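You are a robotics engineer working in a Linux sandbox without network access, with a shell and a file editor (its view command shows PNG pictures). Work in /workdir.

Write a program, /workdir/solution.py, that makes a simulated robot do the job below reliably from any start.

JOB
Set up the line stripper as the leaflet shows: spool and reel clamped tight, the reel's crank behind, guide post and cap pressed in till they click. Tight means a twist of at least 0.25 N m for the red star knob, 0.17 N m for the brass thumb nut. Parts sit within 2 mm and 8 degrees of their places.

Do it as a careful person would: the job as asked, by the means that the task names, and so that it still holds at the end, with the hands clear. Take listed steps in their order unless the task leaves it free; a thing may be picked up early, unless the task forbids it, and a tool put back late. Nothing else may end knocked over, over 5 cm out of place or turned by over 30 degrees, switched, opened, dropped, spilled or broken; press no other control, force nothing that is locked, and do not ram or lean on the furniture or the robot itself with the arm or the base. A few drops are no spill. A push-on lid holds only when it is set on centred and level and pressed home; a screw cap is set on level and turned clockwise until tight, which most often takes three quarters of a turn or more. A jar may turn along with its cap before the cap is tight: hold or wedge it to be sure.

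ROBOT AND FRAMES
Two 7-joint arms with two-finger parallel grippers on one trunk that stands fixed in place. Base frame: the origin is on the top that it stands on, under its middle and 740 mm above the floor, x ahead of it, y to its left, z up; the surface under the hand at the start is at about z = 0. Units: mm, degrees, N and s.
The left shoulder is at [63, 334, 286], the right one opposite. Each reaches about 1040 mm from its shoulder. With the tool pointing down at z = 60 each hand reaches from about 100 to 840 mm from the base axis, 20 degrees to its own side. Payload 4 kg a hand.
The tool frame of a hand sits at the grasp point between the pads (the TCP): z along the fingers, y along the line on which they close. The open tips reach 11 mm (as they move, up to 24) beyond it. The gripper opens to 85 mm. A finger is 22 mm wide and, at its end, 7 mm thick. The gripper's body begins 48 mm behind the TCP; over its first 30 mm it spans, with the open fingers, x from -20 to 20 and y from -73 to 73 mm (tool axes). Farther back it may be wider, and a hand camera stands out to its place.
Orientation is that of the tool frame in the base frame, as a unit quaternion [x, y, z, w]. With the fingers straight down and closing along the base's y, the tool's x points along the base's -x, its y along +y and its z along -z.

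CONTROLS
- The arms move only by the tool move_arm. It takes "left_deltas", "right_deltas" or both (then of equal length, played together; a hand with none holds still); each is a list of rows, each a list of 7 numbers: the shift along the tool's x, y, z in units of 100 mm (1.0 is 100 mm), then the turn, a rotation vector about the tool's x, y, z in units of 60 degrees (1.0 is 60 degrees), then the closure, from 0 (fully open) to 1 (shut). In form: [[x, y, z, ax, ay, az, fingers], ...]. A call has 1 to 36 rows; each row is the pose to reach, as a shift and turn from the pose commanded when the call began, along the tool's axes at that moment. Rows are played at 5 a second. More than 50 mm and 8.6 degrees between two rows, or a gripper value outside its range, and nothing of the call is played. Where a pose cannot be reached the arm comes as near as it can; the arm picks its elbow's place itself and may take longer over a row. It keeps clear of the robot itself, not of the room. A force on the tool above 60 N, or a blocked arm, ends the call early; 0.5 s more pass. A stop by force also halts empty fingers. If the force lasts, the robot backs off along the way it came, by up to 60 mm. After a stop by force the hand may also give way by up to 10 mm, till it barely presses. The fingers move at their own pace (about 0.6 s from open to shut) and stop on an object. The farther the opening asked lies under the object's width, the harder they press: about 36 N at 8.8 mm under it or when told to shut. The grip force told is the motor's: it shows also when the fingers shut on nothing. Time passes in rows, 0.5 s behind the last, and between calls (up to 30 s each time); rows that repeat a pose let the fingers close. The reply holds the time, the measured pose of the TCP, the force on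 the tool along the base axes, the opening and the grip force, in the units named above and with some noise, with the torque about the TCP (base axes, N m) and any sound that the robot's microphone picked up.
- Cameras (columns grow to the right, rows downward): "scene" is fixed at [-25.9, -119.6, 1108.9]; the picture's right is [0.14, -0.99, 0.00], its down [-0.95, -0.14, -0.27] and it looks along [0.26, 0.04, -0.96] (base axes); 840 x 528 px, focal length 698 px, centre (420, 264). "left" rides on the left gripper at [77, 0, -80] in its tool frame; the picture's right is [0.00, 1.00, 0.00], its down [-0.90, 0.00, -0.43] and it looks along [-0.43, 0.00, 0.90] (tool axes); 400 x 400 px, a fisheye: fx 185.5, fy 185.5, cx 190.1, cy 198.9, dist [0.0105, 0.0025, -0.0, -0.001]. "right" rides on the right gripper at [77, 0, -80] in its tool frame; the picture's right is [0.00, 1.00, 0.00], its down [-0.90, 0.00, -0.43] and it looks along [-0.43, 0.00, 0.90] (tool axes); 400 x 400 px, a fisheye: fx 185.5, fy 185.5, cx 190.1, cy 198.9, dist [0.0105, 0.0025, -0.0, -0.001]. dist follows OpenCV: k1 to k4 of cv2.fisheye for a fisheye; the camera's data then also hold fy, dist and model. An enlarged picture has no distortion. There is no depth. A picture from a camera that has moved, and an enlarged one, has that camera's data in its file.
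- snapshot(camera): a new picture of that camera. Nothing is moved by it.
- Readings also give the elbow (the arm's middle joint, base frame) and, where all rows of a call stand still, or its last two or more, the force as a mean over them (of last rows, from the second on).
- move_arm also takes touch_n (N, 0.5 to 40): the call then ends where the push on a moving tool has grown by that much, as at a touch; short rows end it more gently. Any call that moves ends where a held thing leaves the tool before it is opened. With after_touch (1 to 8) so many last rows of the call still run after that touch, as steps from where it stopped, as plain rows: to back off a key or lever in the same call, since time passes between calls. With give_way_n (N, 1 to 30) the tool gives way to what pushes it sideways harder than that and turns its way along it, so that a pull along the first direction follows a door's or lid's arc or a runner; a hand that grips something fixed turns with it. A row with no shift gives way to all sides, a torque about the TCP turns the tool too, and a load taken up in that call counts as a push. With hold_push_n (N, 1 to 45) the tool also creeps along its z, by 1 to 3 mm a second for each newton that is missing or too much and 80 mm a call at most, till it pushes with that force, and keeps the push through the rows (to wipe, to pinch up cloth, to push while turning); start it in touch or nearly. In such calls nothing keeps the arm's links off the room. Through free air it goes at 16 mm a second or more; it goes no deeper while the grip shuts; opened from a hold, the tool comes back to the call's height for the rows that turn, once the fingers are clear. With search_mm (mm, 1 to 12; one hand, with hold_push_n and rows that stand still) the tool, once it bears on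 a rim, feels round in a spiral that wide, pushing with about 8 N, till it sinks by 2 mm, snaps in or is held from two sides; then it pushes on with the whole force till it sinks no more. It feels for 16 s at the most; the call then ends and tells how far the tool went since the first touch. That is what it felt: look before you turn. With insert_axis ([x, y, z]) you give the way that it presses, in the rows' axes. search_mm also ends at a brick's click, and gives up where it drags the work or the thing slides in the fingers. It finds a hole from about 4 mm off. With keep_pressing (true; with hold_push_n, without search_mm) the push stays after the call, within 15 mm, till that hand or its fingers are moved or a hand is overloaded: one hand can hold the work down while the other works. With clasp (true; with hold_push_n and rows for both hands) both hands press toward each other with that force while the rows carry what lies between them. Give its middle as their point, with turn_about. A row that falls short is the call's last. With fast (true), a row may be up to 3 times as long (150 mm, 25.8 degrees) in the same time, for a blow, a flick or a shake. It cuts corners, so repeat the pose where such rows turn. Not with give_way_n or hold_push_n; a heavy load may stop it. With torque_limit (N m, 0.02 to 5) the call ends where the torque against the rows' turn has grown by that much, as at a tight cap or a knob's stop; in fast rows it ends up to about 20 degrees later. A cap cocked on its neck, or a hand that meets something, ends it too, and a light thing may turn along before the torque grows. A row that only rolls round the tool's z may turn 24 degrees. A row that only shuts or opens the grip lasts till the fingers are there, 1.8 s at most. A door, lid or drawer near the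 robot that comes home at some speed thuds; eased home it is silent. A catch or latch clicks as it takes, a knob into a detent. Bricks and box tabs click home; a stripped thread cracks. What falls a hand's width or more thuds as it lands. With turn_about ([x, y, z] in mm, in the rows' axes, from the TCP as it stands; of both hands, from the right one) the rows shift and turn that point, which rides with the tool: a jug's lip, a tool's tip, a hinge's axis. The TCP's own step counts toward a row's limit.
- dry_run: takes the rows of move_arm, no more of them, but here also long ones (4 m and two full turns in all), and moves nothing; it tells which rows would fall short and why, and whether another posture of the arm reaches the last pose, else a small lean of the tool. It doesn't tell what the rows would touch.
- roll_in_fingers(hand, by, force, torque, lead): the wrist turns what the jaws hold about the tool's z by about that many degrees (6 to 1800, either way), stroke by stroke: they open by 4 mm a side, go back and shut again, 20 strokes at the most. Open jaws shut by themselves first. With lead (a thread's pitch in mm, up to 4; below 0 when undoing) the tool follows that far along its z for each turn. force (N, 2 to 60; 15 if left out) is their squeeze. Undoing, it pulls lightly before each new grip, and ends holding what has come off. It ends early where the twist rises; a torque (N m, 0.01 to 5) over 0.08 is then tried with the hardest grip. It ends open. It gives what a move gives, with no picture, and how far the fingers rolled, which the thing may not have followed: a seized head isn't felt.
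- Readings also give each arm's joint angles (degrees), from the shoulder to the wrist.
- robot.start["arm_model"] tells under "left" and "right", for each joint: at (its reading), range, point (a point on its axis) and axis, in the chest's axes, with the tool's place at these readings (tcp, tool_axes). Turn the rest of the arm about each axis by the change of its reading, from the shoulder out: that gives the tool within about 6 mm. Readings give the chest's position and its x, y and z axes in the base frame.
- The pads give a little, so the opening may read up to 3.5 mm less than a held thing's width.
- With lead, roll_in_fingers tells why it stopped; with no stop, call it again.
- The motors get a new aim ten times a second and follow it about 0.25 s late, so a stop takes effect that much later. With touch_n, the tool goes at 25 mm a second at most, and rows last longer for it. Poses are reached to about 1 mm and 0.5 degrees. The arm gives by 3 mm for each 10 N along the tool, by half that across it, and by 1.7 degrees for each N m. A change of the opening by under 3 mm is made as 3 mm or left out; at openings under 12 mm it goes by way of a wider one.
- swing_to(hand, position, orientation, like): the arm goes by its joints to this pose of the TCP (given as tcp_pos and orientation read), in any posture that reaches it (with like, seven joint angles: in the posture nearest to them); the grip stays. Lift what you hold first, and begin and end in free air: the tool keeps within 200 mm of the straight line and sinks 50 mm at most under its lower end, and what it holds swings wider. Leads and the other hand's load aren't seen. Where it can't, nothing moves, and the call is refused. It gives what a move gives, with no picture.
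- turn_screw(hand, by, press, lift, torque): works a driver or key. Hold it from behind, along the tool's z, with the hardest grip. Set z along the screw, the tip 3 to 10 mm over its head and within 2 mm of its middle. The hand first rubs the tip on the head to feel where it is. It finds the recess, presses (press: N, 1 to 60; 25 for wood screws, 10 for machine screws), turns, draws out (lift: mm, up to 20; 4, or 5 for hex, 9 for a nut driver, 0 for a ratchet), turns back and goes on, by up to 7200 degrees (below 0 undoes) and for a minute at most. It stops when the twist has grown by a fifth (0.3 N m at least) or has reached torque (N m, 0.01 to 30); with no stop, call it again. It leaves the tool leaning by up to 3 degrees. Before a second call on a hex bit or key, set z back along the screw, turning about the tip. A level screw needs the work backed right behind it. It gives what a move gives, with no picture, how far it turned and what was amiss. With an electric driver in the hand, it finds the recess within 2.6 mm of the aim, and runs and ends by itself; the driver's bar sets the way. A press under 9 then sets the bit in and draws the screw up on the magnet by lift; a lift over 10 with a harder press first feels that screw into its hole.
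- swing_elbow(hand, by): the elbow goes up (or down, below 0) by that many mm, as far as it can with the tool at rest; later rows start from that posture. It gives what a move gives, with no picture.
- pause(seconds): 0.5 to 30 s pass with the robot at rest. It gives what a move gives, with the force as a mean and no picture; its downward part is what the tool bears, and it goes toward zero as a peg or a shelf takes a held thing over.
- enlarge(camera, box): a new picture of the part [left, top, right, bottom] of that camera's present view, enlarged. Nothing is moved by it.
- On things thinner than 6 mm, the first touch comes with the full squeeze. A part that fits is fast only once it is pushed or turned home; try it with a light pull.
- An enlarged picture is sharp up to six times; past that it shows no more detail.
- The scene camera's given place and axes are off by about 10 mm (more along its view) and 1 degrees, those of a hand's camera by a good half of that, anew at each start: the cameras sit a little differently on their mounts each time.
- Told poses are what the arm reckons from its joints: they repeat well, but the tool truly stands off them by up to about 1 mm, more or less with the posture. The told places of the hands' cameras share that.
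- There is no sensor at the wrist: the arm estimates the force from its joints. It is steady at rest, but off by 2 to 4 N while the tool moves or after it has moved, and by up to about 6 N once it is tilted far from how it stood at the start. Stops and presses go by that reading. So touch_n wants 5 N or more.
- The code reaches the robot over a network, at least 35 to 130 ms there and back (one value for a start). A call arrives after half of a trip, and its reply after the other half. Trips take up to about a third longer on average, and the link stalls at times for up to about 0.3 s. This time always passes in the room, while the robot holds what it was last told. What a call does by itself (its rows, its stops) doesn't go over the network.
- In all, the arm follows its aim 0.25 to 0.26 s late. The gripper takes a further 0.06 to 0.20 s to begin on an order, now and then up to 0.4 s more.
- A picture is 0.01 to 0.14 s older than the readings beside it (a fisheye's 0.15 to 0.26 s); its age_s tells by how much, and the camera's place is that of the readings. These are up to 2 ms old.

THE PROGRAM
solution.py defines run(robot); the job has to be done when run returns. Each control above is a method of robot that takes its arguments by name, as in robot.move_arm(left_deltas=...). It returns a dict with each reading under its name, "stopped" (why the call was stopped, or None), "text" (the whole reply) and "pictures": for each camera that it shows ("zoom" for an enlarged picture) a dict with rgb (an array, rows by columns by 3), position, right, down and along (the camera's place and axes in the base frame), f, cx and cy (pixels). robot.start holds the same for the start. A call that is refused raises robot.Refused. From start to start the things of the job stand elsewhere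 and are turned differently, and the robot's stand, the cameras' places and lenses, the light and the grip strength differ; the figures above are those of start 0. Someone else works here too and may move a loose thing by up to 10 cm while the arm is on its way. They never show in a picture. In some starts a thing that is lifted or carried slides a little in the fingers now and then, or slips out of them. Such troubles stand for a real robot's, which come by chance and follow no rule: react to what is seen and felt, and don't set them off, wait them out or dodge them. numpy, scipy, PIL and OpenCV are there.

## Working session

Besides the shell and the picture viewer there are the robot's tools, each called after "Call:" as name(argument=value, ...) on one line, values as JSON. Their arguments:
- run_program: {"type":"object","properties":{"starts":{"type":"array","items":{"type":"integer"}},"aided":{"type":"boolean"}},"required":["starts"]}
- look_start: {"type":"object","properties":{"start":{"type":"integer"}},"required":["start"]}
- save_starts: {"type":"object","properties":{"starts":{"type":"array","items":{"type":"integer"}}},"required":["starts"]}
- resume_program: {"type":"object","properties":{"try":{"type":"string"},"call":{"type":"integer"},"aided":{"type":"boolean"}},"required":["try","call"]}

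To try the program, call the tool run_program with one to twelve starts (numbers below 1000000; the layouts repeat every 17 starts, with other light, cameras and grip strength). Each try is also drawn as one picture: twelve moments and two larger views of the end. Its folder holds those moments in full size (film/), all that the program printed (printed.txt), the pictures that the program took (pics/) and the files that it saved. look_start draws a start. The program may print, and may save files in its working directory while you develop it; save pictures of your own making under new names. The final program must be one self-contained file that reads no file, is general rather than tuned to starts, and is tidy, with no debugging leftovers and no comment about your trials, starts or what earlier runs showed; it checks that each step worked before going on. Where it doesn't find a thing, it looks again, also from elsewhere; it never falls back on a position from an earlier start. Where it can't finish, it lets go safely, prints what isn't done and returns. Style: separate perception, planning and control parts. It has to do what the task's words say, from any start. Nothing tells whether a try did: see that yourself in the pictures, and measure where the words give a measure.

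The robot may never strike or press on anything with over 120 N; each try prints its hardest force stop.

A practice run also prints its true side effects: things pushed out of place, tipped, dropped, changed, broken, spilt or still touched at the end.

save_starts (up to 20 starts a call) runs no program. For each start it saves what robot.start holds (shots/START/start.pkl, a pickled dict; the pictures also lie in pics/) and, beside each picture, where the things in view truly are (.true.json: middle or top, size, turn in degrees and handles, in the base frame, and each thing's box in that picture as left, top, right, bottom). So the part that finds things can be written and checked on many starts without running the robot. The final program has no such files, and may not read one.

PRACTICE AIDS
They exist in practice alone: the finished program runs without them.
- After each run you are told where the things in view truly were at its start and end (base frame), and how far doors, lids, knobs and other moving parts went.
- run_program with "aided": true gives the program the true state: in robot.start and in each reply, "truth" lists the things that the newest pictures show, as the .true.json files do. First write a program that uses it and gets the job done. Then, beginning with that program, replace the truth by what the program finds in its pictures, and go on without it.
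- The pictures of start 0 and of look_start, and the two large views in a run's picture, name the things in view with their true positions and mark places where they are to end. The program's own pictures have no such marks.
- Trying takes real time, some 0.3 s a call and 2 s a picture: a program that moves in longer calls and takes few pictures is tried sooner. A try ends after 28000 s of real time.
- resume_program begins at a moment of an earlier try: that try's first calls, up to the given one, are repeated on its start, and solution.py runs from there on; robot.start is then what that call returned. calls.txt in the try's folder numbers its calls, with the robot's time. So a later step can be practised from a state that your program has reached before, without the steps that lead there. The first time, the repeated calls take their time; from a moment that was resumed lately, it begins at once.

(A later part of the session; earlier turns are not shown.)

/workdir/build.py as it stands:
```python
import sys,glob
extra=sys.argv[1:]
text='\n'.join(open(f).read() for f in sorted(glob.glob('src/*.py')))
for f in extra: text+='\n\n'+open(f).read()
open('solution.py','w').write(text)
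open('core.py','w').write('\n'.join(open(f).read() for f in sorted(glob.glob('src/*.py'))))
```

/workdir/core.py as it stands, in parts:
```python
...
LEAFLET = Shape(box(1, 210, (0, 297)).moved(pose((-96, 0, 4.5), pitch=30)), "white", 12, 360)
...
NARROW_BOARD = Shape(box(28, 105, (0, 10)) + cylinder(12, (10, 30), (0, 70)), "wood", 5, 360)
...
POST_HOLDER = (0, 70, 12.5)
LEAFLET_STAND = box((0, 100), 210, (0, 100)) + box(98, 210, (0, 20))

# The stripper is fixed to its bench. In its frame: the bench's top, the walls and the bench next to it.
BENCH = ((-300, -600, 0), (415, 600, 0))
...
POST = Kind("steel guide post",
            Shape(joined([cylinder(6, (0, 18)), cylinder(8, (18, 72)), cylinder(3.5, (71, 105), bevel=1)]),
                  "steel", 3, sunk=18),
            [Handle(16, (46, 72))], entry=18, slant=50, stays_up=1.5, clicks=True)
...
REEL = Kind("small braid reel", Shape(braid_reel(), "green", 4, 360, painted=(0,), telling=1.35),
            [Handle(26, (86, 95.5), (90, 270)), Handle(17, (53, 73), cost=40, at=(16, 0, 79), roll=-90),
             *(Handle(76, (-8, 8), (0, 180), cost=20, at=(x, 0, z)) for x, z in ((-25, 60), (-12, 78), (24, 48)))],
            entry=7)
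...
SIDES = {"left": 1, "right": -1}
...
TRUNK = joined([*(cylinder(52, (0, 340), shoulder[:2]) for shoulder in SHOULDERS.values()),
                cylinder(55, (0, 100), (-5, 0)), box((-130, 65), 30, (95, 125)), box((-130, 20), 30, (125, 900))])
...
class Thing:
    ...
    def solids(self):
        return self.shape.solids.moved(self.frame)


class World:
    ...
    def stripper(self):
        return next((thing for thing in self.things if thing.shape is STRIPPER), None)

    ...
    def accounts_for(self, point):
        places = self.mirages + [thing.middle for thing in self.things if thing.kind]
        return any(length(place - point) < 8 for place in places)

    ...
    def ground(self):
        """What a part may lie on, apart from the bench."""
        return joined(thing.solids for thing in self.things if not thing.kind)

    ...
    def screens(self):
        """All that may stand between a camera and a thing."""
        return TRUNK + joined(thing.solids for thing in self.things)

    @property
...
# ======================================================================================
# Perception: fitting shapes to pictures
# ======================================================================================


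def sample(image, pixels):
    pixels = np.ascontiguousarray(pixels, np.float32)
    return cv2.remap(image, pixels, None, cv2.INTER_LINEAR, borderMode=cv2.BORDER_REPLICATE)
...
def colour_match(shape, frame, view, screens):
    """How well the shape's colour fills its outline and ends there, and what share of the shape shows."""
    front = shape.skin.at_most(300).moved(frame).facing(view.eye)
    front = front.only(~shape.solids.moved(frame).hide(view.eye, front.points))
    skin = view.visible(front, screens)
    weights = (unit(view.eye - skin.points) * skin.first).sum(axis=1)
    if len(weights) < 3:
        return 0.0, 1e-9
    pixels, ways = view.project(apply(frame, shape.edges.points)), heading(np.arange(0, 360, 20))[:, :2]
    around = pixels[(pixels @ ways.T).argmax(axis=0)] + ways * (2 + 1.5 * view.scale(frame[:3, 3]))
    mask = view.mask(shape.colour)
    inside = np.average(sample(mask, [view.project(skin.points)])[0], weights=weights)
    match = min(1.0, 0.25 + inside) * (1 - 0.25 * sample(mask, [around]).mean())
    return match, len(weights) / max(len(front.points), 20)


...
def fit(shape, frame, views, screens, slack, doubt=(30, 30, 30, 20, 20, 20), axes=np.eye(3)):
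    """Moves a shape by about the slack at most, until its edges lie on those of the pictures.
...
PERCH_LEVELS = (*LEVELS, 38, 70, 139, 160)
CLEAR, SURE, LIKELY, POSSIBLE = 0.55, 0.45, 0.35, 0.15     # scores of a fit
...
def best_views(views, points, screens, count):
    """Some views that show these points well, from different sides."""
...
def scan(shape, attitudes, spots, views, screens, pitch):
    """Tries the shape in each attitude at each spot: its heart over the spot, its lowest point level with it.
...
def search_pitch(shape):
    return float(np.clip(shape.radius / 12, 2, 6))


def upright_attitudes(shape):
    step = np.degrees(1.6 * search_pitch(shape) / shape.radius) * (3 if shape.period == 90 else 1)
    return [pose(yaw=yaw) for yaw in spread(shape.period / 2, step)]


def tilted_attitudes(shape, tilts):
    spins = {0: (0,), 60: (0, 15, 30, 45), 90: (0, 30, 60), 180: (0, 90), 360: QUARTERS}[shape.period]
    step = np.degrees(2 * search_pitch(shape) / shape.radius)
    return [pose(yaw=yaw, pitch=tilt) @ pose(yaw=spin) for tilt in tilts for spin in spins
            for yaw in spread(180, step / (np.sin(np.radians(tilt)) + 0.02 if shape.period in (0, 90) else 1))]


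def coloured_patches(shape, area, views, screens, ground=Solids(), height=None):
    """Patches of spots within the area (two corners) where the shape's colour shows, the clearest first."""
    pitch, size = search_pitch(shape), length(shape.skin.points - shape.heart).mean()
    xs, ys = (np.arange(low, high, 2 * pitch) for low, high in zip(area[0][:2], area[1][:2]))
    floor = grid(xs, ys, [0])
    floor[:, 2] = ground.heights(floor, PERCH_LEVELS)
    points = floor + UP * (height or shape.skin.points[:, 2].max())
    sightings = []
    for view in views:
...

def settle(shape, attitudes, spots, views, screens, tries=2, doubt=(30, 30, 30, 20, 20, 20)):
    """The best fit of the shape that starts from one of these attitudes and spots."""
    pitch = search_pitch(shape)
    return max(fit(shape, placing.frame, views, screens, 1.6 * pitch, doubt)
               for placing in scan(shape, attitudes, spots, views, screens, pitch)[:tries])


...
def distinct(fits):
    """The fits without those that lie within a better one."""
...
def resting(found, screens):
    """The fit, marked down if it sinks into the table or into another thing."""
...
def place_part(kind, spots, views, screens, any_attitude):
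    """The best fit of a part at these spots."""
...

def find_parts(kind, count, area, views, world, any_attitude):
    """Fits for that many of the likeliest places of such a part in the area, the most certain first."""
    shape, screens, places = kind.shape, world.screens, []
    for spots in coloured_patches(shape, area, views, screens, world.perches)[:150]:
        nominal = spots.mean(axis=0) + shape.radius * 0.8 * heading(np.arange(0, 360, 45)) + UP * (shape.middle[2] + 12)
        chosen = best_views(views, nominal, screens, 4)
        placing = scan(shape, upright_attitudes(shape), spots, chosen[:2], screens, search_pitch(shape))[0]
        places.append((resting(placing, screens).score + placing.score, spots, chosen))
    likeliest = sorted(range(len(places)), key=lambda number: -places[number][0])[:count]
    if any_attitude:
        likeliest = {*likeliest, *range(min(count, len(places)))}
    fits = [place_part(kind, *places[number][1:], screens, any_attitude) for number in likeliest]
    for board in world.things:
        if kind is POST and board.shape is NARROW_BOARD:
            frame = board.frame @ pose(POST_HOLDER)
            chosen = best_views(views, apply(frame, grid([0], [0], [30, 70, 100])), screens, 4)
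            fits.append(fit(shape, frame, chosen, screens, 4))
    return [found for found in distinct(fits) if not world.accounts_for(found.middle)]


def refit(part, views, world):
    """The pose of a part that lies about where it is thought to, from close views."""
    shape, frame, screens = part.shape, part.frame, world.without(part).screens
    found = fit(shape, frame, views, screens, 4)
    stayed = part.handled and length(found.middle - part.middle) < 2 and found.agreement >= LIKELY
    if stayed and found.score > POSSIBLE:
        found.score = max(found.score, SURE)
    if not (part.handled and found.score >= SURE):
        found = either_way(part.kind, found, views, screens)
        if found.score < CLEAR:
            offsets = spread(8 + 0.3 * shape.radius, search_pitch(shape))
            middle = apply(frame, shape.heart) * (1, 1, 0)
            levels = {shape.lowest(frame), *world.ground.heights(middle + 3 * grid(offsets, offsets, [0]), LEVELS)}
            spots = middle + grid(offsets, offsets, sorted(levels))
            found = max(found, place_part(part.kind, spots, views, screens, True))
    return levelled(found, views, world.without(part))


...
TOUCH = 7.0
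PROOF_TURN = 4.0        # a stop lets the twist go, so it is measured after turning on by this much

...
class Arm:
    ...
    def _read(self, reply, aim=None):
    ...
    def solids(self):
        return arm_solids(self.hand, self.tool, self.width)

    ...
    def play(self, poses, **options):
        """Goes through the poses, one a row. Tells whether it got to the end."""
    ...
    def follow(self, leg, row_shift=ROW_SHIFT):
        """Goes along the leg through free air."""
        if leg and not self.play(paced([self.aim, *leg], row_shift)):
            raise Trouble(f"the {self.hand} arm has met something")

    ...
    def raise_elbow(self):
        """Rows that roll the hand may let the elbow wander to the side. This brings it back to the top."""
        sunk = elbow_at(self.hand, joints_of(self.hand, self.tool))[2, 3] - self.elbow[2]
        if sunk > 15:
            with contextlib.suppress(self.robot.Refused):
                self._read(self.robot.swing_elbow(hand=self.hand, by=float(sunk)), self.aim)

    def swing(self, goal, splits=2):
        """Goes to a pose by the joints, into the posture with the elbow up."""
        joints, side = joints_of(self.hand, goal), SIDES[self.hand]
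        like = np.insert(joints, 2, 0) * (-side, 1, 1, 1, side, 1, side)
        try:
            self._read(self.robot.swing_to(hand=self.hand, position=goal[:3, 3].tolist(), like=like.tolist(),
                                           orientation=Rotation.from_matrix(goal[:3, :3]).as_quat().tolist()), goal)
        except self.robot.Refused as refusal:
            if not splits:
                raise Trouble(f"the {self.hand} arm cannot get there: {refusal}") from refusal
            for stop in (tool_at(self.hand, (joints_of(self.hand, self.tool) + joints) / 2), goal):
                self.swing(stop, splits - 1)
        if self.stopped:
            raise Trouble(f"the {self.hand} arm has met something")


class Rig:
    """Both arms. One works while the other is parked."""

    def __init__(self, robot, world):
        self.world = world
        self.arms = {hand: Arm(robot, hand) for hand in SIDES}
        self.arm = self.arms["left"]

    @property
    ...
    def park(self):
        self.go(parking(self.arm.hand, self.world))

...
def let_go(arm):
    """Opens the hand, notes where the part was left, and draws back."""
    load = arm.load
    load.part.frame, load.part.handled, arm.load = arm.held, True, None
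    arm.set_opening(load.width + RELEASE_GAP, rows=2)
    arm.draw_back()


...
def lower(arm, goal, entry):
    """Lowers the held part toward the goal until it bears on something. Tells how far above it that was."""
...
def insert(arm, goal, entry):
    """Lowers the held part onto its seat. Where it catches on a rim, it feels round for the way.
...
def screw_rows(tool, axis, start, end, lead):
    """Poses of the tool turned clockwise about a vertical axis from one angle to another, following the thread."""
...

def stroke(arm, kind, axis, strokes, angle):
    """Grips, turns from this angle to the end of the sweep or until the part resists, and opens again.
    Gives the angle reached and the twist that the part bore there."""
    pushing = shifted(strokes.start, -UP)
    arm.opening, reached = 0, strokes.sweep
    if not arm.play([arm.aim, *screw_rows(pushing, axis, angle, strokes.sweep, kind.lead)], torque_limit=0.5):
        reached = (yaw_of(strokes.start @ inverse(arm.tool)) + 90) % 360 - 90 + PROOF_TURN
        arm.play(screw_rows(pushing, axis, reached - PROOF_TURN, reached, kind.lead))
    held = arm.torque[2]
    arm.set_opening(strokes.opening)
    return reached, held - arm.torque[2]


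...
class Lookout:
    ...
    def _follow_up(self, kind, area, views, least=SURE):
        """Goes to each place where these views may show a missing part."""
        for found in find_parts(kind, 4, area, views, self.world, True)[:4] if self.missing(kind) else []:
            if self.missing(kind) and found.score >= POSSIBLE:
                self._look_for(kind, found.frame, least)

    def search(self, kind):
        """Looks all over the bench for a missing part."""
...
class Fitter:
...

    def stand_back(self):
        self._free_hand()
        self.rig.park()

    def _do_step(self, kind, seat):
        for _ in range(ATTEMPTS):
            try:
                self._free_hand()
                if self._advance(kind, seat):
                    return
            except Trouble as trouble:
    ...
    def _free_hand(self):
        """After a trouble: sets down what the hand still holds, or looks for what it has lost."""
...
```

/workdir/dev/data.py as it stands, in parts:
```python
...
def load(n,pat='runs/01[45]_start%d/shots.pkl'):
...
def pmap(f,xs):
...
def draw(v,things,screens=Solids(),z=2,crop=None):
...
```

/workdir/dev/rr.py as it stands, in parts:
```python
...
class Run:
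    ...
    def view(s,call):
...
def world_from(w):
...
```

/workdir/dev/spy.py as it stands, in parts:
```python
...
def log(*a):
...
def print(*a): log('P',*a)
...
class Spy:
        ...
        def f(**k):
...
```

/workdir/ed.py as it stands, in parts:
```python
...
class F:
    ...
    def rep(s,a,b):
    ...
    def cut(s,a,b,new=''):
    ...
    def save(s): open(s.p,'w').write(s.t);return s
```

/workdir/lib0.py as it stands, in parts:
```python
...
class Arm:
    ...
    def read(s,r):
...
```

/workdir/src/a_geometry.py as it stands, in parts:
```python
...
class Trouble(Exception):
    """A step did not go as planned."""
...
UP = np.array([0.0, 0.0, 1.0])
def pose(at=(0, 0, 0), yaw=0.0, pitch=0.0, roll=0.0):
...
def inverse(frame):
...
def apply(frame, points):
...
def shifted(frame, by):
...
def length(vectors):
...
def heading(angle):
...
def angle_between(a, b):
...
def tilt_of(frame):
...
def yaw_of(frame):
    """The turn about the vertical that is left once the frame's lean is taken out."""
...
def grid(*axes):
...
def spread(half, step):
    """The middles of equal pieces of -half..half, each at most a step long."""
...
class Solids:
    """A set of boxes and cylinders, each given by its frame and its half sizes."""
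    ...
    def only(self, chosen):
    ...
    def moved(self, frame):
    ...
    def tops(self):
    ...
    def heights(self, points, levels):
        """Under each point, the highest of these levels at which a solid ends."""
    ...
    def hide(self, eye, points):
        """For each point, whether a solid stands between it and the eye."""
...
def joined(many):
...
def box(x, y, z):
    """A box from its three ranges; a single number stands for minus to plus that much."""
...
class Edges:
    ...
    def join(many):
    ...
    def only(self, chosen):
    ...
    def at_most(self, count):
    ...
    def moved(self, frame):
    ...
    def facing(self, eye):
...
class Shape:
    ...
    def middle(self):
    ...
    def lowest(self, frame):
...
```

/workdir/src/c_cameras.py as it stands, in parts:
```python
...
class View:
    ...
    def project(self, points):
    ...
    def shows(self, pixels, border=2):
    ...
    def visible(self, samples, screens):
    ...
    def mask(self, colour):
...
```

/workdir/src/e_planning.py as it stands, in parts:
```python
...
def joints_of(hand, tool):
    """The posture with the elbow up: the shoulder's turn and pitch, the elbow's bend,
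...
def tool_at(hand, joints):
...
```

```bash
cd /workdir && cat dev/drops.py | head -30; cat dev/data.py | head -60; cat mont.py; grep -E " (P|S|F|T|M|C) " runs/026_start59/log.txt | awk '$1>2400' | grep -v "S steel\|detour" | grep -E "\[41[0-9]\.|P |T " | cut -c1-200 | head -30
```

```text
from dev.plan import *
CASES=[(SPOOL,90,0),(SPOOL,163,0),(SPOOL,180,0),(KNOB,180,0),(KNOB,90,30),(POST,90,0),(ROLLER,90,0),(CAP,90,0),(CAP,180,0),(NUT,180,0),(NUT,90,0),(NUT,38,0),(CLAMP,90,90),(CLAMP,90,0),(PLATE,90,0),(REEL,90,-90),(REEL,72,0),(REEL,72,180),(REEL,180,0),(REEL,65,90)]
def job(a):
    k,tilt,spin=CASES[a[0]];yaw=a[1];w=world_of(0);seat=w.seats(k)[0]
    for kk,se in STEPS:
        if kk is k: break
        p=w.loose(kk)[0];p.frame=w.stripper.frame@se;p.fitted=True
    part=w.loose(k)[0];F=pose((135 if k is not REEL else 420,-190,0),yaw,tilt)@pose(yaw=spin)@pose(-k.shape.middle)
    if k is REEL: w=w.without(*w.loose(NUT))
    else: F=shifted(F,(235,-10,0)) if k is not SPOOL else shifted(F,(290,-5,0));w=w.without(*[t for t in w.loose() if t is not part and length(t.middle-(400,-200,0))<100])
    part.frame=shifted(F,-UP*k.shape.lowest(F));part.frame=shifted(part.frame,(50*(k not in(SPOOL,REEL)),0,0));s='';t0=time.time()
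    for it in range(4):
        tr=TransferPlanner(w,part).to(seat_target(k,seat)) or set_aside(w,part,seat)
        if not tr: s+=' NONE';break
        s+=f" {tr.hand[0]}{tr.cost:.0f}({180-tilt_of(part.frame@tr.grasp):.0f},{180-tilt_of(tr.goal@tr.grasp):.0f})";part.frame=tr.goal
        if tr.target.entry: break
    print(k.name.split()[-1],tilt,spin,yaw,s,f'{time.time()-t0:.0f}s',flush=True)
if __name__=='__main__': pmap(job,[(i,y) for i,c in enumerate(CASES) if len(sys.argv)<2 or c[0].name.split()[-1] in sys.argv for y in (20,130)])
import pickle,glob,sys,time
sys.path.insert(0,'/workdir')
from core import *
from mont import mont
np.set_printoptions(precision=2,suppress=True,linewidth=200)
def load(n,pat='runs/01[45]_start%d/shots.pkl'):
    D=pickle.load(open(sorted(glob.glob(pat%n))[-1] if isinstance(n,int) else n+'/shots.pkl','rb'))
    cams={}
    for h in SIDES:
        c=cams[h]=Camera.__new__(Camera);c.hand=h;c.correction=pose();c.balance=np.ones(3)
    V=[]
    for p in D['pics']:
        v=View(p,cams[p['hand']],joined(arm_solids(h,*s) for h,s in p['state'].items()));v.tag=p['tag'];v.pic=p;V.append(v)
    return V,cams,D['truth']
def save(ims,cols,name='a',w=None): cv2.imwrite(f'/workdir/tmp/{name}.png',mont([np.ascontiguousarray(i[:,:,::-1]) for i in ims],cols,w))
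ALL=[0,1,2,3,4,5,6,7,8,9,10,11,12,13,15]
KINDS={k.name:k for k,_ in STEPS}
def loadc(n):
    V,c,T=load(n);B=pickle.load(open('/workdir/tmp/cal.pkl','rb'))[n]
    c['left'].correction=twist(B[:3],B[3:6]);c['right'].correction=twist(B[6:9],B[9:])
    for k in c.values(): k.balance=white_balance([v for v in V if v.camera is k and v.tag=='cal'])
    return V,c,T
def pmap(f,xs):
    from multiprocessing import Pool
    cv2.setNumThreads(1)
    with Pool(2) as p: return p.map(f,xs,1)
def draw(v,things,screens=Solids(),z=2,crop=None):
    im=cv2.resize(v.rgb,None,fx=z,fy=z,interpolation=cv2.INTER_CUBIC)
    for shape,frame in things:
        e=v.visible(shape.edges.moved(frame),shape.solids.moved(frame)+screens+v.screen)
        for p in v.project(e.points): cv2.circle(im,tuple(int(x) for x in ((p+.5)*z-.5)*16),14,(255,0,255),-1,cv2.LINE_AA,4)
    if crop:
        shape,frame=things[0];m=apply(frame,shape.middle);c=v.project(m)*z;r=shape.radius*v.scale(m)*z*1.25
        im=cv2.resize(cv2.getRectSubPix(im,(int(2*r),int(2*r)),tuple(map(float,c))),(crop,crop),interpolation=cv2.INTER_AREA)
    return im
def true_frames(t):
    s=KINDS[t['name']].shape
    if t['tilt']<2: return [pose(t['centre'],t['yaw'])@pose(-s.middle)]
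    return [twist(t['centre'],heading(a)*t['tilt'])@pose(yaw=t['yaw'])@pose(-s.middle) for a in range(0,360,30)]
import sys,cv2,numpy as np
def mont(ims,cols,w=None):
    ims=[cv2.imread(i) if isinstance(i,str) else i for i in ims]
    if w: ims=[cv2.resize(i,(w,int(i.shape[0]*w/i.shape[1])),interpolation=cv2.INTER_AREA) for i in ims]
    H=max(i.shape[0] for i in ims);W=max(i.shape[1] for i in ims)
    rows=(len(ims)+cols-1)//cols
    o=np.zeros((rows*H,cols*W,3),np.uint8)
    for k,i in enumerate(ims):
        o[k//cols*H:k//cols*H+i.shape[0],k%cols*W:k%cols*W+i.shape[1]]=i
    return o
if __name__=='__main__':
    out,cols,w=sys.argv[1],int(sys.argv[2]),int(sys.argv[3])
    cv2.imwrite(out,mont(sys.argv[4:],cols,w or None))
2419 F steel guide post [640.6 -217. 16.6] y9.3 t108.4 s 0.08 truth [415. -5. 18.] y-101.0 t90 [1228, 1232, 1235]
2455 F steel guide post [550.1 206.6 8. ] y178.4 t90.0 s 0.22 truth [415. -5. 18.] y-101.0 t90 [1241, 1244, 1250]
2482 F steel guide post [507.6 -167.7 40.6] y0.0 t0.0 s 0.18 truth [415. -5. 18.] y-101.0 t90 [1256, 1259, 1263]
2511 F steel guide post [670. -581.9 56.1] y-98.3 t169.9 s 0.09 truth [415. -5. 18.] y-101.0 t90 [1269, 1272, 1275]
2511 P Trying again: the steel guide post was no longer in its place.
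2588 F steel guide post [511. -176.6 39.3] y116.5 t24.9 s 0.17 truth [415. -5. 18.] y-101.0 t90 [1316, 1320, 1324]
2614 F steel guide post [260.8 234.5 32.1] y26.6 t55.9 s 0.06 truth [415. -5. 18.] y-101.0 t90 [1328, 1332, 1336]
2637 F steel guide post [510.7 -101.4 30.5] y87.6 t58.4 s 0.28 truth [415. -5. 18.] y-101.0 t90 [1339, 1342, 1345]
2656 F steel guide post [511.8 -58.9 53. ] y-98.4 t18.8 s 0.23 truth [415. -5. 18.] y-101.0 t90 [1348, 1351, 1354]
2765 F steel guide post [503.6 149.3 34.9] y-87.9 t125.2 s 0.27 truth [415. -5. 18.] y-101.0 t90 [1409, 1412, 1415]
2785 F steel guide post [518.6 -175.6 60.1] y-0.0 t0.0 s 0.19 truth [415. -5. 18.] y-101.0 t90 [1418, 1421, 1424]
2814 F steel guide post [304.8 228.3 82.9] y-97.1 t180.0 s 0.10 truth [415. -5. 18.] y-101.0 t90 [1428, 1431, 1437]
2831 F steel guide post [516.4 43.5 35.1] y-80.9 t123.9 s 0.22 truth [415. -5. 18.] y-101.0 t90 [1440, 1443, 1446]
2831 P Trying again: no steel guide post is to be seen.
2902 F steel guide post [301.3 210.6 87. ] y171.9 t90.0 s 0.12 truth [415. -5. 18.] y-101.0 t90 [1485, 1488, 1491]
2931 F steel guide post [31.3 61. 66. ] y114.6 t23.0 s 0.06 truth [415. -5. 18.] y-101.0 t90 [1494, 1497, 1505]
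2970 F steel guide post [514.7 154.6 29.6] y78.9 t67.9 s 0.32 truth [415. -5. 18.] y-101.0 t90 [1515, 1518, 1521]
2997 F steel guide post [688.9 -45.6 45.2] y-108.4 t42.6 s 0.24 truth [415. -5. 18.] y-101.0 t90 [1524, 1530, 1533]
3078 F steel guide post [690.4 -42. 38. ] y-108.6 t41.9 s 0.24 truth [415. -5. 18.] y-101.0 t90 [1575, 1581, 1584]
3092 F steel guide post [529.1 -82.9 48.9] y154.5 t148.8 s 0.21 truth [415. -5. 18.] y-101.0 t90 [1587, 1590, 1594]
3113 F steel guide post [504.5 157.8 8. ] y-89.8 t90.0 s 0.44 truth [415. -5. 18.] y-101.0 t90 [1597, 1600, 1603]
3121 F steel guide post [504.7 157.3 8. ] y-89.9 t90.0 s 0.48 truth [415. -5. 18.] y-101.0 t90 [1606, 1609]
3121 T steel guide post 0s None
3121 P Trying again: there is no way to take the steel guide post.
3131 F steel guide post [502.2 156.3 8. ] y91.6 t90.0 s 0.29 truth [415. -5. 18.] y-101.0 t90 [1612, 1616]
3177 F steel guide post [515.4 152.5 32.7] y96.5 t44.8 s 0.16 truth [415. -5. 18.] y-101.0 t90 [1632, 1635, 1639]
3197 F steel guide post [508.5 9. 15.7] y-87.8 t90.0 s 0.38 truth [415. -5. 18.] y-101.0 t90 [1642, 1645, 1648]
3220 F steel guide post [505.2 -73.6 8. ] y-88.0 t90.0 s 0.19 truth [415. -5. 18.] y-101.0 t90 [1651, 1654, 1657]
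3239 F steel guide post [519.3 29.8 36. ] y70.9 t64.1 s 0.27 truth [415. -5. 18.] y-101.0 t90 [1660, 1663, 1666]
3264 F steel guide post [505.7 165.3 62.4] y-126.9 t180.0 s 0.22 truth [415. -5. 18.] y-101.0 t90 [1669, 1672, 1678]
```

```bash
cd /workdir && cat > tmp/p59.py <<'E'
from dev.rr import *
R=Run(26,59)
calls=[c for c in R.pics if 372<c<394];print(calls)
V=[R.view(c) for c in calls]
save([v.rgb for v in V[-6:]],3)
E
timeout 200 ./py tmp/p59.py; grep -E " (P|S|F|T|M|C) " runs/026_start66/log.txt | awk '$1>1100 && $1<1800' | cut -c1-200 | head -50
```

```text
[381, 382, 386, 387, 391, 392]
1132 F small braid reel [368.5 -479.1 58.7] y126.2 t0.0 s 0.74 truth [369. -478. 59.] y126.0 t0 [522, 528]
1132 T small braid reel 0s right 14 o40.0 [383.2 -468.3 116.8] y36.2 t0.0 -> [260.6 -204.8 128.8] y180.0 t0.0
1142 C True [368.7 -479.1 58.7] y126.2 t0.0
1152 P DROP [383. -469. 75.]
1155 P Trying again: the small braid reel has slipped out.
1176 S small braid reel 18s [446. -421. 50.] 0.31
1211 F small braid reel [472.8 -442.2 55.3] y150.6 t90.0 s 0.51 truth [472. -442. 56.] y150.0 t90 [560, 563, 566]
1244 F small braid reel [479.3 -431.9 64.2] y-43.0 t62.9 s 0.07 truth [472. -442. 56.] y150.0 t90 [569, 572]
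1277 S small braid reel 39s [476. -395. 105.] 0.22 [428. -422. 101.] 0.13
1329 F small braid reel [472.6 -442. 55.3] y150.1 t90.0 s 0.42 truth [472. -442. 56.] y150.0 t90 [589, 592, 596]
1361 F small braid reel [472.1 -442. 55.3] y150.0 t90.0 s 0.38 truth [472. -442. 56.] y150.0 t90 [599, 602, 606]
1412 S small braid reel 17s [450. -399. 77.] 0.07
1464 P detour 0s 3
1472 S small braid reel 0s
1472 P Trying again: the small braid reel was no longer in its place.
1514 S small braid reel 0s
1549 P detour 0s 2
1555 S small braid reel 0s
1555 P Trying again: no small braid reel is to be seen.
1598 S small braid reel 0s
1632 P detour 0s 2
1639 S small braid reel 0s
1639 P Trying again: no small braid reel is to be seen.
1681 S small braid reel 0s
1716 P detour 0s 3
1725 S small braid reel 0s
1725 P Trying again: no small braid reel is to be seen.
1768 S small braid reel 0s
```

View /workdir/tmp/a.png

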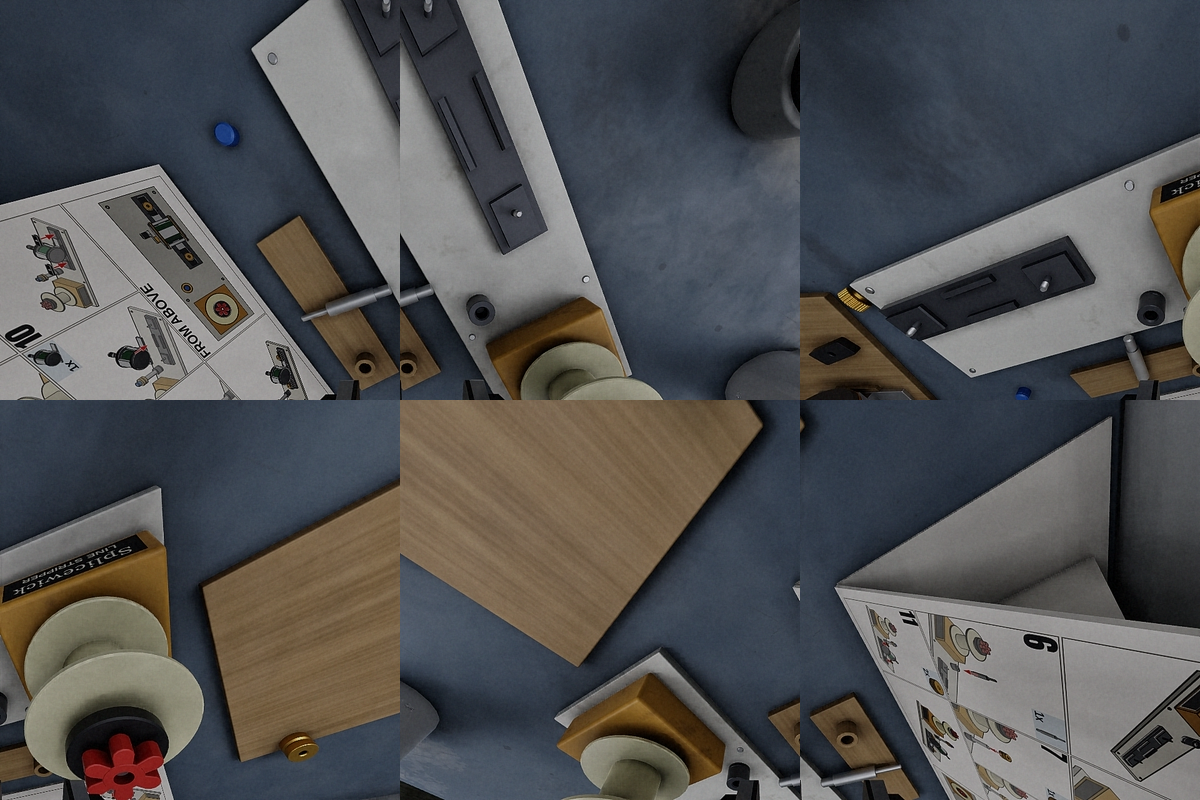

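```bash
cd /workdir && cat > tmp/p66.py <<'E'
from dev.rr import *
R=Run(26,66)
E=R.ev('refit','reel');F=[e for e in E if e[3][0]==560][0];W=world_from(F[4]);T=F[5]
ims=[]
for c in (560,563,566,569,572,589,592,596):
    v=R.view(c);f=fit(REEL.shape,T,[v],W.screens,2);print(c,'%.2f %.2f'%(f.score,f.agreement),colour_match(REEL.shape,T,v,W.screens),angle_between(v.eye-f.middle,UP))
    ims.append(draw(v,[(REEL.shape,T)],z=1))
save(ims,4)
E
timeout 200 ./py tmp/p66.py; sed -n '/^class Shape/,$p' src/a_geometry.py
```

```text
560 0.00 0.58 (0.0, 1e-09) 20.536641291128365
563 0.43 0.50 (np.float64(0.5758939174541382), 0.85) 40.62387461366932
566 0.67 0.49 (np.float32(1.0), 1.0) 45.23564308676724
569 0.00 0.51 (0.0, 1e-09) 22.22171125596401
572 0.00 0.56 (0.0, 1e-09) 22.608912436302468
589 0.00 0.54 (0.0, 1e-09) 25.736539893662016
592 0.63 0.47 (np.float32(1.0), 1.0) 38.159209960699634
596 0.24 0.53 (np.float64(0.3124944855546521), 0.75) 30.409171183459772
class Shape:
    """What a thing looks like. Its origin is under its middle, as it stands upright."""
    solids: Solids
    colour: str
    step: float                 # spacing of its edge samples
    period: float = 0           # the turn about z after which it looks the same; 0 if it is round
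    holes: tuple = ()
    painted: tuple = None       # which solids have the colour, if not all
    sunk: float = 0             # how much of its foot may stand in a hole
    telling: float = 1          # how much more a match tells than one of a plain shape

    @cached_property
    def edges(self):
        edges = Edges.join([
            (cylinder_edges(halves, bevel, self.step) if is_round else box_edges(halves, self.step)).moved(frame)
            for frame, halves, is_round, bevel in self.solids])
        covered = sum(self.solids.distance(edges.points + 0.4 * (a * edges.first + b * edges.second)) < -0.1
                      for a, b in ((1, -1), (-1, 1), (1, 1)))
        square = np.abs((edges.first * edges.second).sum(axis=1)) < 0.1
        real = np.where(square, covered % 2 == 0, self.solids.distance(edges.points) > -0.1)
        return Edges.join([edges.only(real)] + [hole.edges(self.step) for hole in self.holes])

    @cached_property
    def skin(self):
        """Points of the faces that have the shape's colour."""
        solids = self.solids if self.painted is None else self.solids.only(list(self.painted))
        skin = Edges.join([face_points(halves, is_round, 2 * self.step).moved(frame)
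                           for frame, halves, is_round, _ in solids])
        bare = self.solids.distance(skin.points + 0.4 * skin.first) > 0
        for hole in self.holes:
            bare &= length(skin.points - hole.at) > 0.7 * hole.width
        return skin.only(bare)

    @cached_property
    def middle(self):
        return (self.edges.points.min(axis=0) + self.edges.points.max(axis=0)) / 2

    @cached_property
    def heart(self):
        """The middle of what has the shape's colour."""
        return (self.skin.points.min(axis=0) + self.skin.points.max(axis=0)) / 2

    @cached_property
    def radius(self):
        return float(length(self.edges.points - self.middle).max())

    def resting_axis(self, frame):
        """Its direction that would be vertical if it lay on its nearest face or side."""
        up = frame[2, :3]
        if abs(up[2]) > 0.7 or self.period > 90:
            return frame[:3, :3] @ unit(up * (np.abs(up) == np.abs(up).max()))
        return frame[:3, :3] @ unit(up * (1, 1, 0))

    def lowest(self, frame):
        return float((self.edges.points @ frame[2, :3]).min() + frame[2, 3])
```

View /workdir/tmp/a.png

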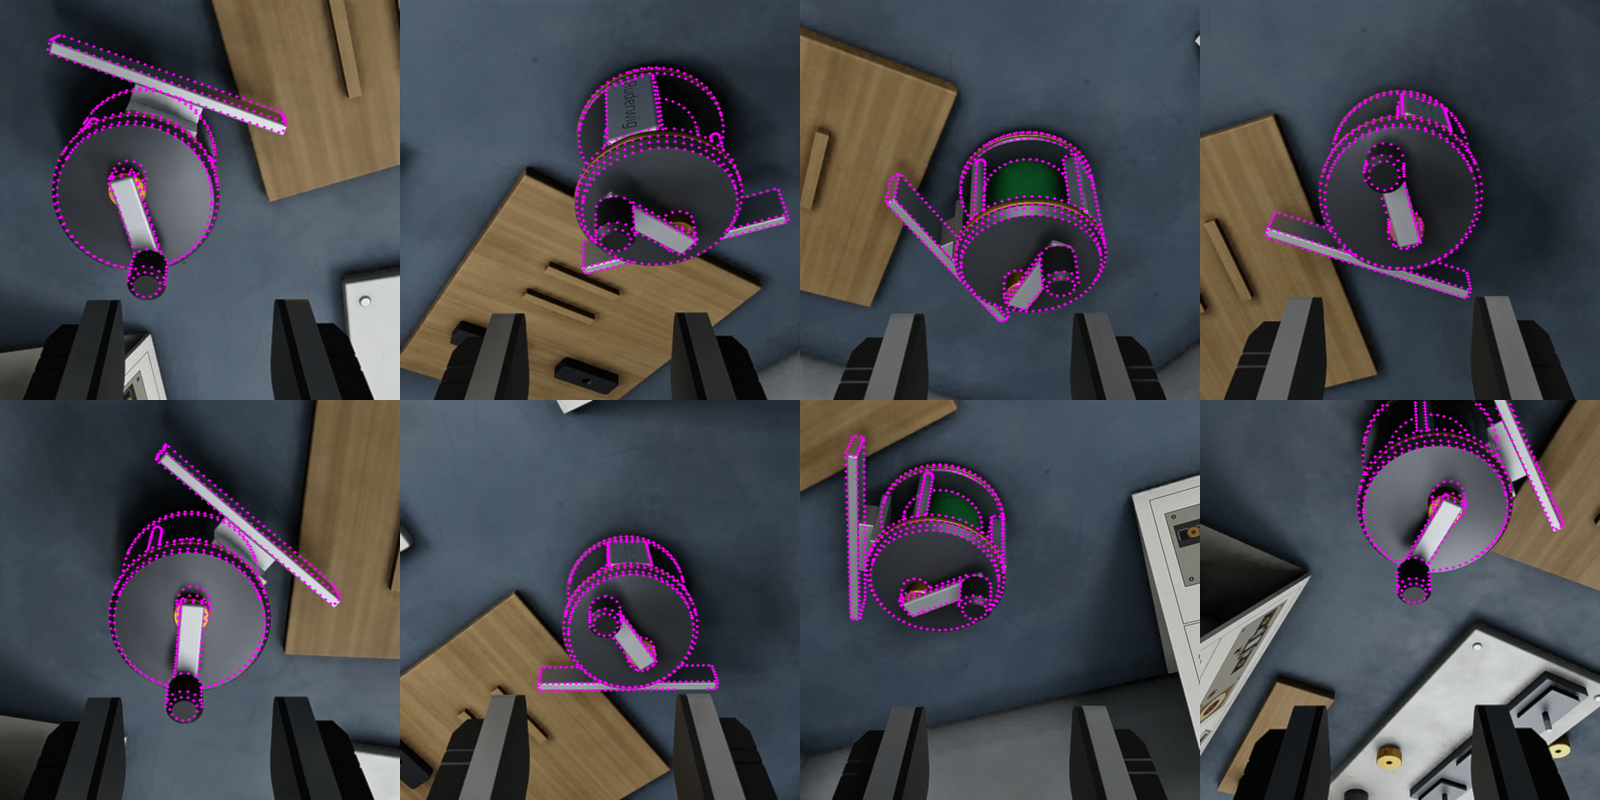

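```bash
cd /workdir && cp -r src tmp/src_026 && cat > tmp/e.py <<'E'
from ed import F
d=F('d')
d.rep('''    front = front.only(~shape.solids.moved(frame).hide(view.eye, front.points))
    skin = view.visible(front, screens)
''','''    front = front.only(~shape.solids.moved(frame).hide(view.eye, front.points))
    if shape.painted and len(front.points) < 20:
        edges = shape.edges.at_most(100).moved(frame).facing(view.eye)
        return UNCHECKED_COLOUR, (len(view.visible(edges, screens).points) + 1e-9) / len(edges.points)
    skin = view.visible(front, screens)
''')
d.rep('''# Perception: fitting shapes to pictures
# ======================================================================================

''','''# Perception: fitting shapes to pictures
# ======================================================================================

UNCHECKED_COLOUR = 0.75     # stands for the match of a colour that the shape itself hides

''')
d.cut('def coloured_patches(','def settle(','''def floor_of(area, pitch, ground):
    """A grid of points, in rows and columns, on the topmost faces within the area (two corners)."""
    xs, ys = (np.arange(low, high, 2 * pitch) for low, high in zip(area[0][:2], area[1][:2]))
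    floor = grid(xs, ys, [0])
    floor[:, 2] = ground.heights(floor, PERCH_LEVELS)
    return floor.reshape(len(xs), len(ys), 3)


def patch_on(floor, pitch, ground):
    """The spots round these points of the floor, at each height that occurs among them."""
    levels = set(floor[:, 2]) - {0, 10, 12} | ({0, 5.5, 11} if floor[:, 2].min() < 15 else set())
    offsets = grid(spread(pitch, pitch), spread(pitch, pitch), sorted(levels) if len(ground.frames) else [0])
    return (floor[:, None] * (1, 1, 0) + offsets).reshape(-1, 3)


def all_patches(shape, area, ground):
    """Patches of spots that cover the area."""
    pitch = search_pitch(shape)
    floor = floor_of(area, pitch, ground).reshape(-1, 3)
    tiles = floor[:, :2] // (18 + 0.64 * shape.radius) @ (1, 1000)
    return [patch_on(floor[tiles == tile], pitch, ground) for tile in np.unique(tiles)]


def coloured_patches(shape, area, views, screens, ground=Solids()):
    """Patches of spots within the area where the shape's colour shows, the clearest first."""
    pitch, size = search_pitch(shape), length(shape.skin.points - shape.heart).mean()
    floor_rows = floor_of(area, pitch, ground)
    floor = floor_rows.reshape(-1, 3)
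    points = floor + UP * shape.skin.points[:, 2].max()
    sightings = []
    for view in views:
        pixels = view.project(points)
        shown = np.flatnonzero(view.shows(pixels))
        columns, rows = pixels[shown].round().astype(int).T
        sightings.append((shown, view.mask(shape.colour)[rows, columns]))
    shown, votes = (np.concatenate(field) for field in zip(*sightings))
    share = np.bincount(shown, votes, len(points)) / (np.bincount(shown, None, len(points)) + 0.3)
    share[share < 0.2] = 0
    voted = np.flatnonzero(share)
    share[voted] *= ~screens.hide(points[voted] + UP * 300, points[voted] + UP * 5)
    share, around = (cv2.GaussianBlur(share.reshape(len(floor_rows), -1), (0, 0), blur * size / pitch)
                     for blur in (0.25, 0.8))
    peak = cv2.dilate(share, np.ones((2 * int(0.5 * size / pitch) + 1,) * 2))
    share = np.where((share > 0.1) & (share > 0.8 * peak), np.maximum(share - around, 0) + 0.1 * share, 0).ravel()
    patches = []
    while share.any():
        within = length((floor - floor[share.argmax()])[:, :2]) < 10 + 0.36 * shape.radius
        share[within] = 0
        patches.append(patch_on(floor[within], pitch, ground))
    return patches


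''')
d.cut('def find_parts(','def refit(','''def promising(shape, attitudes, patches, views, screens):
    """For each patch: how well the shape's edges show there in these attitudes, its spots, and its best views."""
    for spots in patches:
        nominal = spots.mean(axis=0) + shape.radius * 0.8 * heading(np.arange(0, 360, 45)) + UP * (shape.middle[2] + 12)
        chosen = best_views(views, nominal, screens, 4)
        placing = scan(shape, attitudes, spots, chosen[:2], screens, search_pitch(shape))[0]
        yield resting(placing, screens).score + placing.score, spots, chosen


def find_parts(kind, count, area, views, world, any_attitude):
    """Fits for that many of the likeliest places of such a part in the area, the most certain first."""
    shape, screens = kind.shape, world.screens
    patches = coloured_patches(shape, area, views, screens, world.perches)[:150]
    places = list(promising(shape, upright_attitudes(shape), patches, views, screens))
    likeliest = sorted(range(len(places)), key=lambda number: -places[number][0])[:count]
    if any_attitude:
        likeliest = {*likeliest, *range(min(count, len(places)))}
    fits = [place_part(kind, *places[number][1:], screens, any_attitude) for number in likeliest]
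    for board in world.things:
        if kind is POST and board.shape is NARROW_BOARD:
            frame = board.frame @ pose(POST_HOLDER)
            chosen = best_views(views, apply(frame, grid([0], [0], [30, 70, 100])), screens, 4)
            fits.append(fit(shape, frame, chosen, screens, 4))
    return [found for found in distinct(fits) if not world.accounts_for(found.middle)]


def find_fallen(kind, count, area, views, world):
    """The same for a part that may lie anyhow. Unless its colour gives it away, it is sought by its edges alone."""
    shape, screens = kind.shape, world.screens
    fits = find_parts(kind, count, area, views, world, True)
    if not fits or fits[0].score < CLEAR:
        attitudes = tilted_attitudes(shape, [90]) if shape.solids.tops.max() > 50 else upright_attitudes(shape)
        places = promising(shape, attitudes, all_patches(shape, area, world.perches), views, screens)
        fits += [place_part(kind, spots, chosen, screens, True)
                 for _, spots, chosen in sorted(places, key=lambda place: -place[0])[:count]]
    return [found for found in distinct(fits) if not world.accounts_for(found.middle)][:count]


''')
b=F('b')
b.rep('''LEAFLET_STAND = box((0, 100), 210, (0, 100)) + box(98, 210, (0, 20))
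''','''LEAFLET_BACK = box((0, 40), 210, (-10, 240)).moved(LEAFLET.solids.frames[0])
LEAFLET_STAND = box((0, 100), 210, (0, 100)) + box(98, 210, (0, 20))
''')
b.rep('''        return TRUNK + joined(thing.solids for thing in self.things)
''','''        backs = (LEAFLET_BACK.moved(thing.frame) for thing in self.things if thing.shape is LEAFLET)
        return joined([TRUNK, *(thing.solids for thing in self.things), *backs])
''')
h=F('h')
h.rep("find_parts(kind, 4, area, views, self.world, True)[:4] if","find_fallen(kind, 4, area, views, self.world) if")
h.rep('''    def stand_back(self):
        self._free_hand()
        self.rig.park()
''','''    def stand_back(self):
        """Lets go of what a hand still holds, at need on whatever is below it, and parks the arm."""
        with contextlib.suppress(Trouble):
            self._free_hand()
        arm = self.rig.arm
        if arm.load:
            lower(arm, shifted(arm.held, -UP * arm.load.part.shape.lowest(arm.held)), 0)
            let_go(arm)
        self.rig.park()
''')
g=F('g')
g.rep('''        """Rows that roll the hand may let the elbow wander to the side. This brings it back to the top."""''','''        """Rows may let the elbow wander to the side. This brings it back to the top."""''')
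g.cut('    def swing(self','class Rig','''    def swing(self, goal, splits=2):
        """Goes to a pose by the joints, into the posture with the elbow up.
        Where that is refused, it goes the same way in halves, and at last in rows."""
        start, end, side = joints_of(self.hand, self.tool), joints_of(self.hand, goal), SIDES[self.hand]
        like = np.insert(end, 2, 0) * (-side, 1, 1, 1, side, 1, side)
        self.raise_elbow()
        try:
            self._read(self.robot.swing_to(hand=self.hand, position=goal[:3, 3].tolist(), like=like.tolist(),
                                           orientation=Rotation.from_matrix(goal[:3, :3]).as_quat().tolist()), goal)
        except self.robot.Refused:
            if splits:
                self.swing(tool_at(self.hand, (start + end) / 2), splits - 1)
                self.swing(goal, splits - 1)
            else:
                self.follow([tool_at(self.hand, joints) for joints in np.linspace(start, end, 6)[1:]], 15)
        if self.stopped or length(self.tool[:3, 3] - goal[:3, 3]) > 10:
            raise Trouble(f"the {self.hand} arm has not got there")


''')
g.rep('''    arm.opening, reached = 0, strokes.sweep
    if not arm.play([arm.aim, *screw_rows(pushing, axis, angle, strokes.sweep, kind.lead)], torque_limit=0.5):
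        reached = (yaw_of(strokes.start @ inverse(arm.tool)) + 90) % 360 - 90 + PROOF_TURN
        arm.play(screw_rows(pushing, axis, reached - PROOF_TURN, reached, kind.lead))
''','''    arm.opening, reached = 0, strokes.sweep
    rows = screw_rows(pushing, axis, angle, reached - PROOF_TURN, kind.lead)
    proof = screw_rows(pushing, axis, reached - PROOF_TURN, reached, kind.lead)
    if not arm.play([arm.aim, *rows, *proof[1:]], torque_limit=0.5):
        reached = (yaw_of(strokes.start @ inverse(arm.tool)) + 90) % 360 - 90 + PROOF_TURN
        arm.play(screw_rows(pushing, axis, reached - PROOF_TURN, reached, kind.lead))
''')
g.rep("PROOF_TURN = 4.0        # a stop lets the twist go, so it is measured after turning on by this much","PROOF_TURN = 4.0        # a sudden stop lets the twist go, so it is measured after a slow turn by this much")
E
cat ed.py; PYTHONPATH=. python3 tmp/e.py && python3 build.py && python3 dev/lint.py
cat > dev/lost.py <<'E'
# re-runs the local search after each drop: dev/lost.py [kindword]
from dev.rr import *
import re
def cases():
  for f in sorted(glob.glob('runs/0[2-9]*_start*/log.txt')):
    run,start=int(f[5:8]),int(f.split('start')[1].split('/')[0]);L=open(f).read().split('\n')
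    for i,l in enumerate(L):
        m=re.search('P Trying again: the (.*) has slipped out',l)
        if m and (len(sys.argv)<2 or m[1].split()[-1] in sys.argv):
            j=next((j for j in range(i,len(L)) if ' S ' in L[j]),None)
            if j is None: continue
            cs=[int(x.split()[1][1:]) for x in L[i:j] if re.match(r'\d+ c\d',x)]
            at=np.array(re.search(r'\[(.*?)\]',next(x for x in L[i:j] if re.match(r'\d+ c\d',x)))[1].split(),float)
            yield run,start,m[1],cs[0],cs[-1]+2,at
def job(a):
    run,start,name,c0,c1,at=a;R=Run(run,start);k=KINDS[name]
    V=[R.view(c) for c in R.pics if c0<=c<=c1];e=next(e for e in R.ev('refit',name) if e[3] and e[3][0]>c1);W=world_from(e[4])
    T=[t for c in R.pics if c0<=c<=c1+12 for t in R.pics[c][0]['truth'] or [] if t['name']==name and not W.accounts_for(np.array(t['centre']))]
    t0=time.time();area=np.clip([at*(1,1,0)-250,at*(1,1,0)+250],*apply(W.stripper.frame,BENCH))
    F=find_fallen(k,4,area,V,W)
    print(run,start,name.split()[-1],T and (T[-1]['centre'],T[-1]['tilt']),' '.join('%.2f'%f.score+'*'*int(bool(T) and length(f.middle-T[-1]['centre'])<20) for f in F),'%.0fs'%(time.time()-t0),flush=True)
if __name__=='__main__': pmap(job,list(cases()))
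E
timeout 560 ./py dev/lost.py post reel spool
```

```text
import glob
class F:
    def __init__(s,n): s.p=glob.glob(f'/workdir/src/{n}_*.py')[0] if len(n)==1 else n;s.t=open(s.p).read()
    def rep(s,a,b):
        assert s.t.count(a)==1,(s.t.count(a),a);s.t=s.t.replace(a,b);return s.save()
    def cut(s,a,b,new=''):
        i=s.t.index(a);j=s.t.index(b,i+1) if b else len(s.t);s.t=s.t[:i]+new+s.t[j:];return s.save()
    def add(s,t): s.t+=t;return s.save()
    def save(s): open(s.p,'w').write(s.t);return s
undefined set()
unused ['__add__', 'run', '__iter__', '__lt__']
long [] lines 2480
21 18 spool ([473.0, 415.0, 50.0], 0) 0.61* 14s
23 52 spool ([514.0, 429.0, 47.0], 8) 0.62* 0.04 22s
23 52 post ([417.0, 143.0, 65.0], 0) 0.44* 0.41 0.32 0.30 13s
23 52 reel ([451.0, -227.0, 59.0], 0) 0.60* 32s
23 54 spool ([456.0, 257.0, 50.0], 0) 0.61* 18s
23 54 post ([418.0, 36.0, 65.0], 1) 0.38 0.36 0.29* 0.24 19s
23 53 reel ([509.0, -301.0, 44.0], 56) 0.34 0.26 0.24 0.14 87s
23 54 reel ([462.0, -350.0, 59.0], 10) 0.73* 38s
23 55 spool ([297.0, 144.0, 50.0], 0) 0.66* 0.06 16s
23 55 post ([440.0, -31.0, 65.0], 0) 0.59* 0.33 0.32 0.28 10s
23 55 reel ([469.0, -399.0, 34.0], 56) 0.58 17s
23 58 spool ([471.0, 9.0, 52.0], 90) 0.60* 0.24 0.03 16s
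23 58 post ([455.0, -92.0, 65.0], 0) 0.56* 0.40 0.33 0.30 7s
23 58 reel ([329.0, -526.0, 59.0], 0) 0.69* 31s
23 60 reel ([498.0, -448.0, 59.0], 0) 0.65* 33s
23 65 spool ([477.0, 479.0, 50.0], 0) 0.60* 0.07 18s
23 63 reel ([306.0, -560.0, 59.0], 0) 0.77* 29s
23 65 post ([380.0, 167.0, 53.0], 0) 0.29 0.29 0.27 0.26 19s
23 65 reel ([346.0, -215.0, 59.0], 0) 0.67* 17s
26 56 post ([431.0, 181.0, 65.0], 0) 0.54* 0.34 0.34 0.25 18s
26 56 reel ([397.0, -265.0, 59.0], 0) 0.71* 17s
26 59 post ([415.0, -5.0, 18.0], 90) 0.45 0.43 0.40 0.34 15s
26 57 reel ([383.0, -113.0, 56.0], 6) 0.69* 35s
26 61 spool ([398.0, 429.0, 50.0], 0) 0.56* 14s
26 66 spool ([413.0, 326.0, 50.0], 0) 0.60* 13s
26 61 reel ([489.0, -206.0, 43.0], 65) 0.30 0.17 0.14 0.05 74s
26 67 post ([318.0, 22.0, 20.0], 74) 0.50* 0.34 0.32 0.32 17s
26 66 reel ([472.0, -442.0, 56.0], 90) 0.62* 0.18 0.12 0.07 80s
26 67 reel ([413.0, -290.0, 58.0], 17) 0.67* 15s
```

```bash
cd /workdir && cat > tmp/p59.py <<'E'
from dev.rr import *
R=Run(26,59)
V=[R.view(c) for c in R.pics if 372<c<394]
e=next(e for e in R.ev('refit','post') if e[3][0]>394);W=world_from(e[4]);s=POST.shape;scr=W.screens
at=np.array([403,61,0.]);area=np.clip([at-250,at+250],*apply(W.stripper.frame,BENCH))
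P=sorted(promising(s,tilted_attitudes(s,[90]),all_patches(s,area,W.perches),V,scr),key=lambda p:-p[0])
for i,p in enumerate(P):
    d=length(p[1][:,:2]-(415,-5)).min()
    if i<8 or d<12:
        f=place_part(POST,p[1],p[2],scr,True);print(i,'%.2f'%p[0],p[1].mean(axis=0),'%.0f'%d,[v.call for v in p[2]],f.middle,'%.2f %.2f'%(f.score,tilt_of(f.frame)))
F=find_fallen(POST,4,area,V,W)
for f in F: print(f.middle,f.score,tilt_of(f.frame))
save([draw(v,[(s,f.frame) for f in F],z=1) for v in V],3)
E
timeout 200 ./py tmp/p59.py
```

```text
0 0.70 [386.38 180.89 5.5 ] 166 [391, 387] [374.54 182.26 42.4 ] 0.37 87.89
1 0.62 [333.54 229.33 18.12] 218 [391, 387] [339.38 237.52 63.62] 0.19 165.84
2 0.62 [439.23 -26.07 5.5 ] 1 [381, 392, 386] [415.56 -3.75 15.98] 0.43 92.88
3 0.62 [236.67 132.45 61.92] 191 [382, 386, 387] [258.78 120.45 200.84] 0.49 127.81
4 0.61 [386.38 26.77 5.5 ] 9 [386, 381, 382, 387] [417.13 0.16 28.94] 0.18 109.01
5 0.59 [285.1 229.33 42.3 ] 237 [391, 387] [295.04 231.68 39.96] 0.19 55.65
6 0.57 [333.54 180.89 61.92] 176 [391, 387] [311.86 200.36 84.76] 0.13 52.49
7 0.56 [236.67 180.89 61.92] 227 [387, 391, 382] [207.04 175.79 212.37] 0.20 157.52
23 0.46 [386.38 -26.07 5.5 ] 5 [381, 386, 382] [388.7 -10.46 57.02] 0.31 146.93
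49 0.37 [439.23 26.77 5.5 ] 8 [381, 392, 382, 386] [433.76 30.74 46.73] 0.15 58.02
[258.78 120.45 200.84] 0.4853886669570844 127.81488964253465
[516.81 55.85 51.88] 0.48113576228442634 34.34486051699046
[415.56 -3.75 15.98] 0.43423120327100073 92.88275881487257
[ 476.37 -169.86 61.34] 0.377869550787524 138.35477829959265
```

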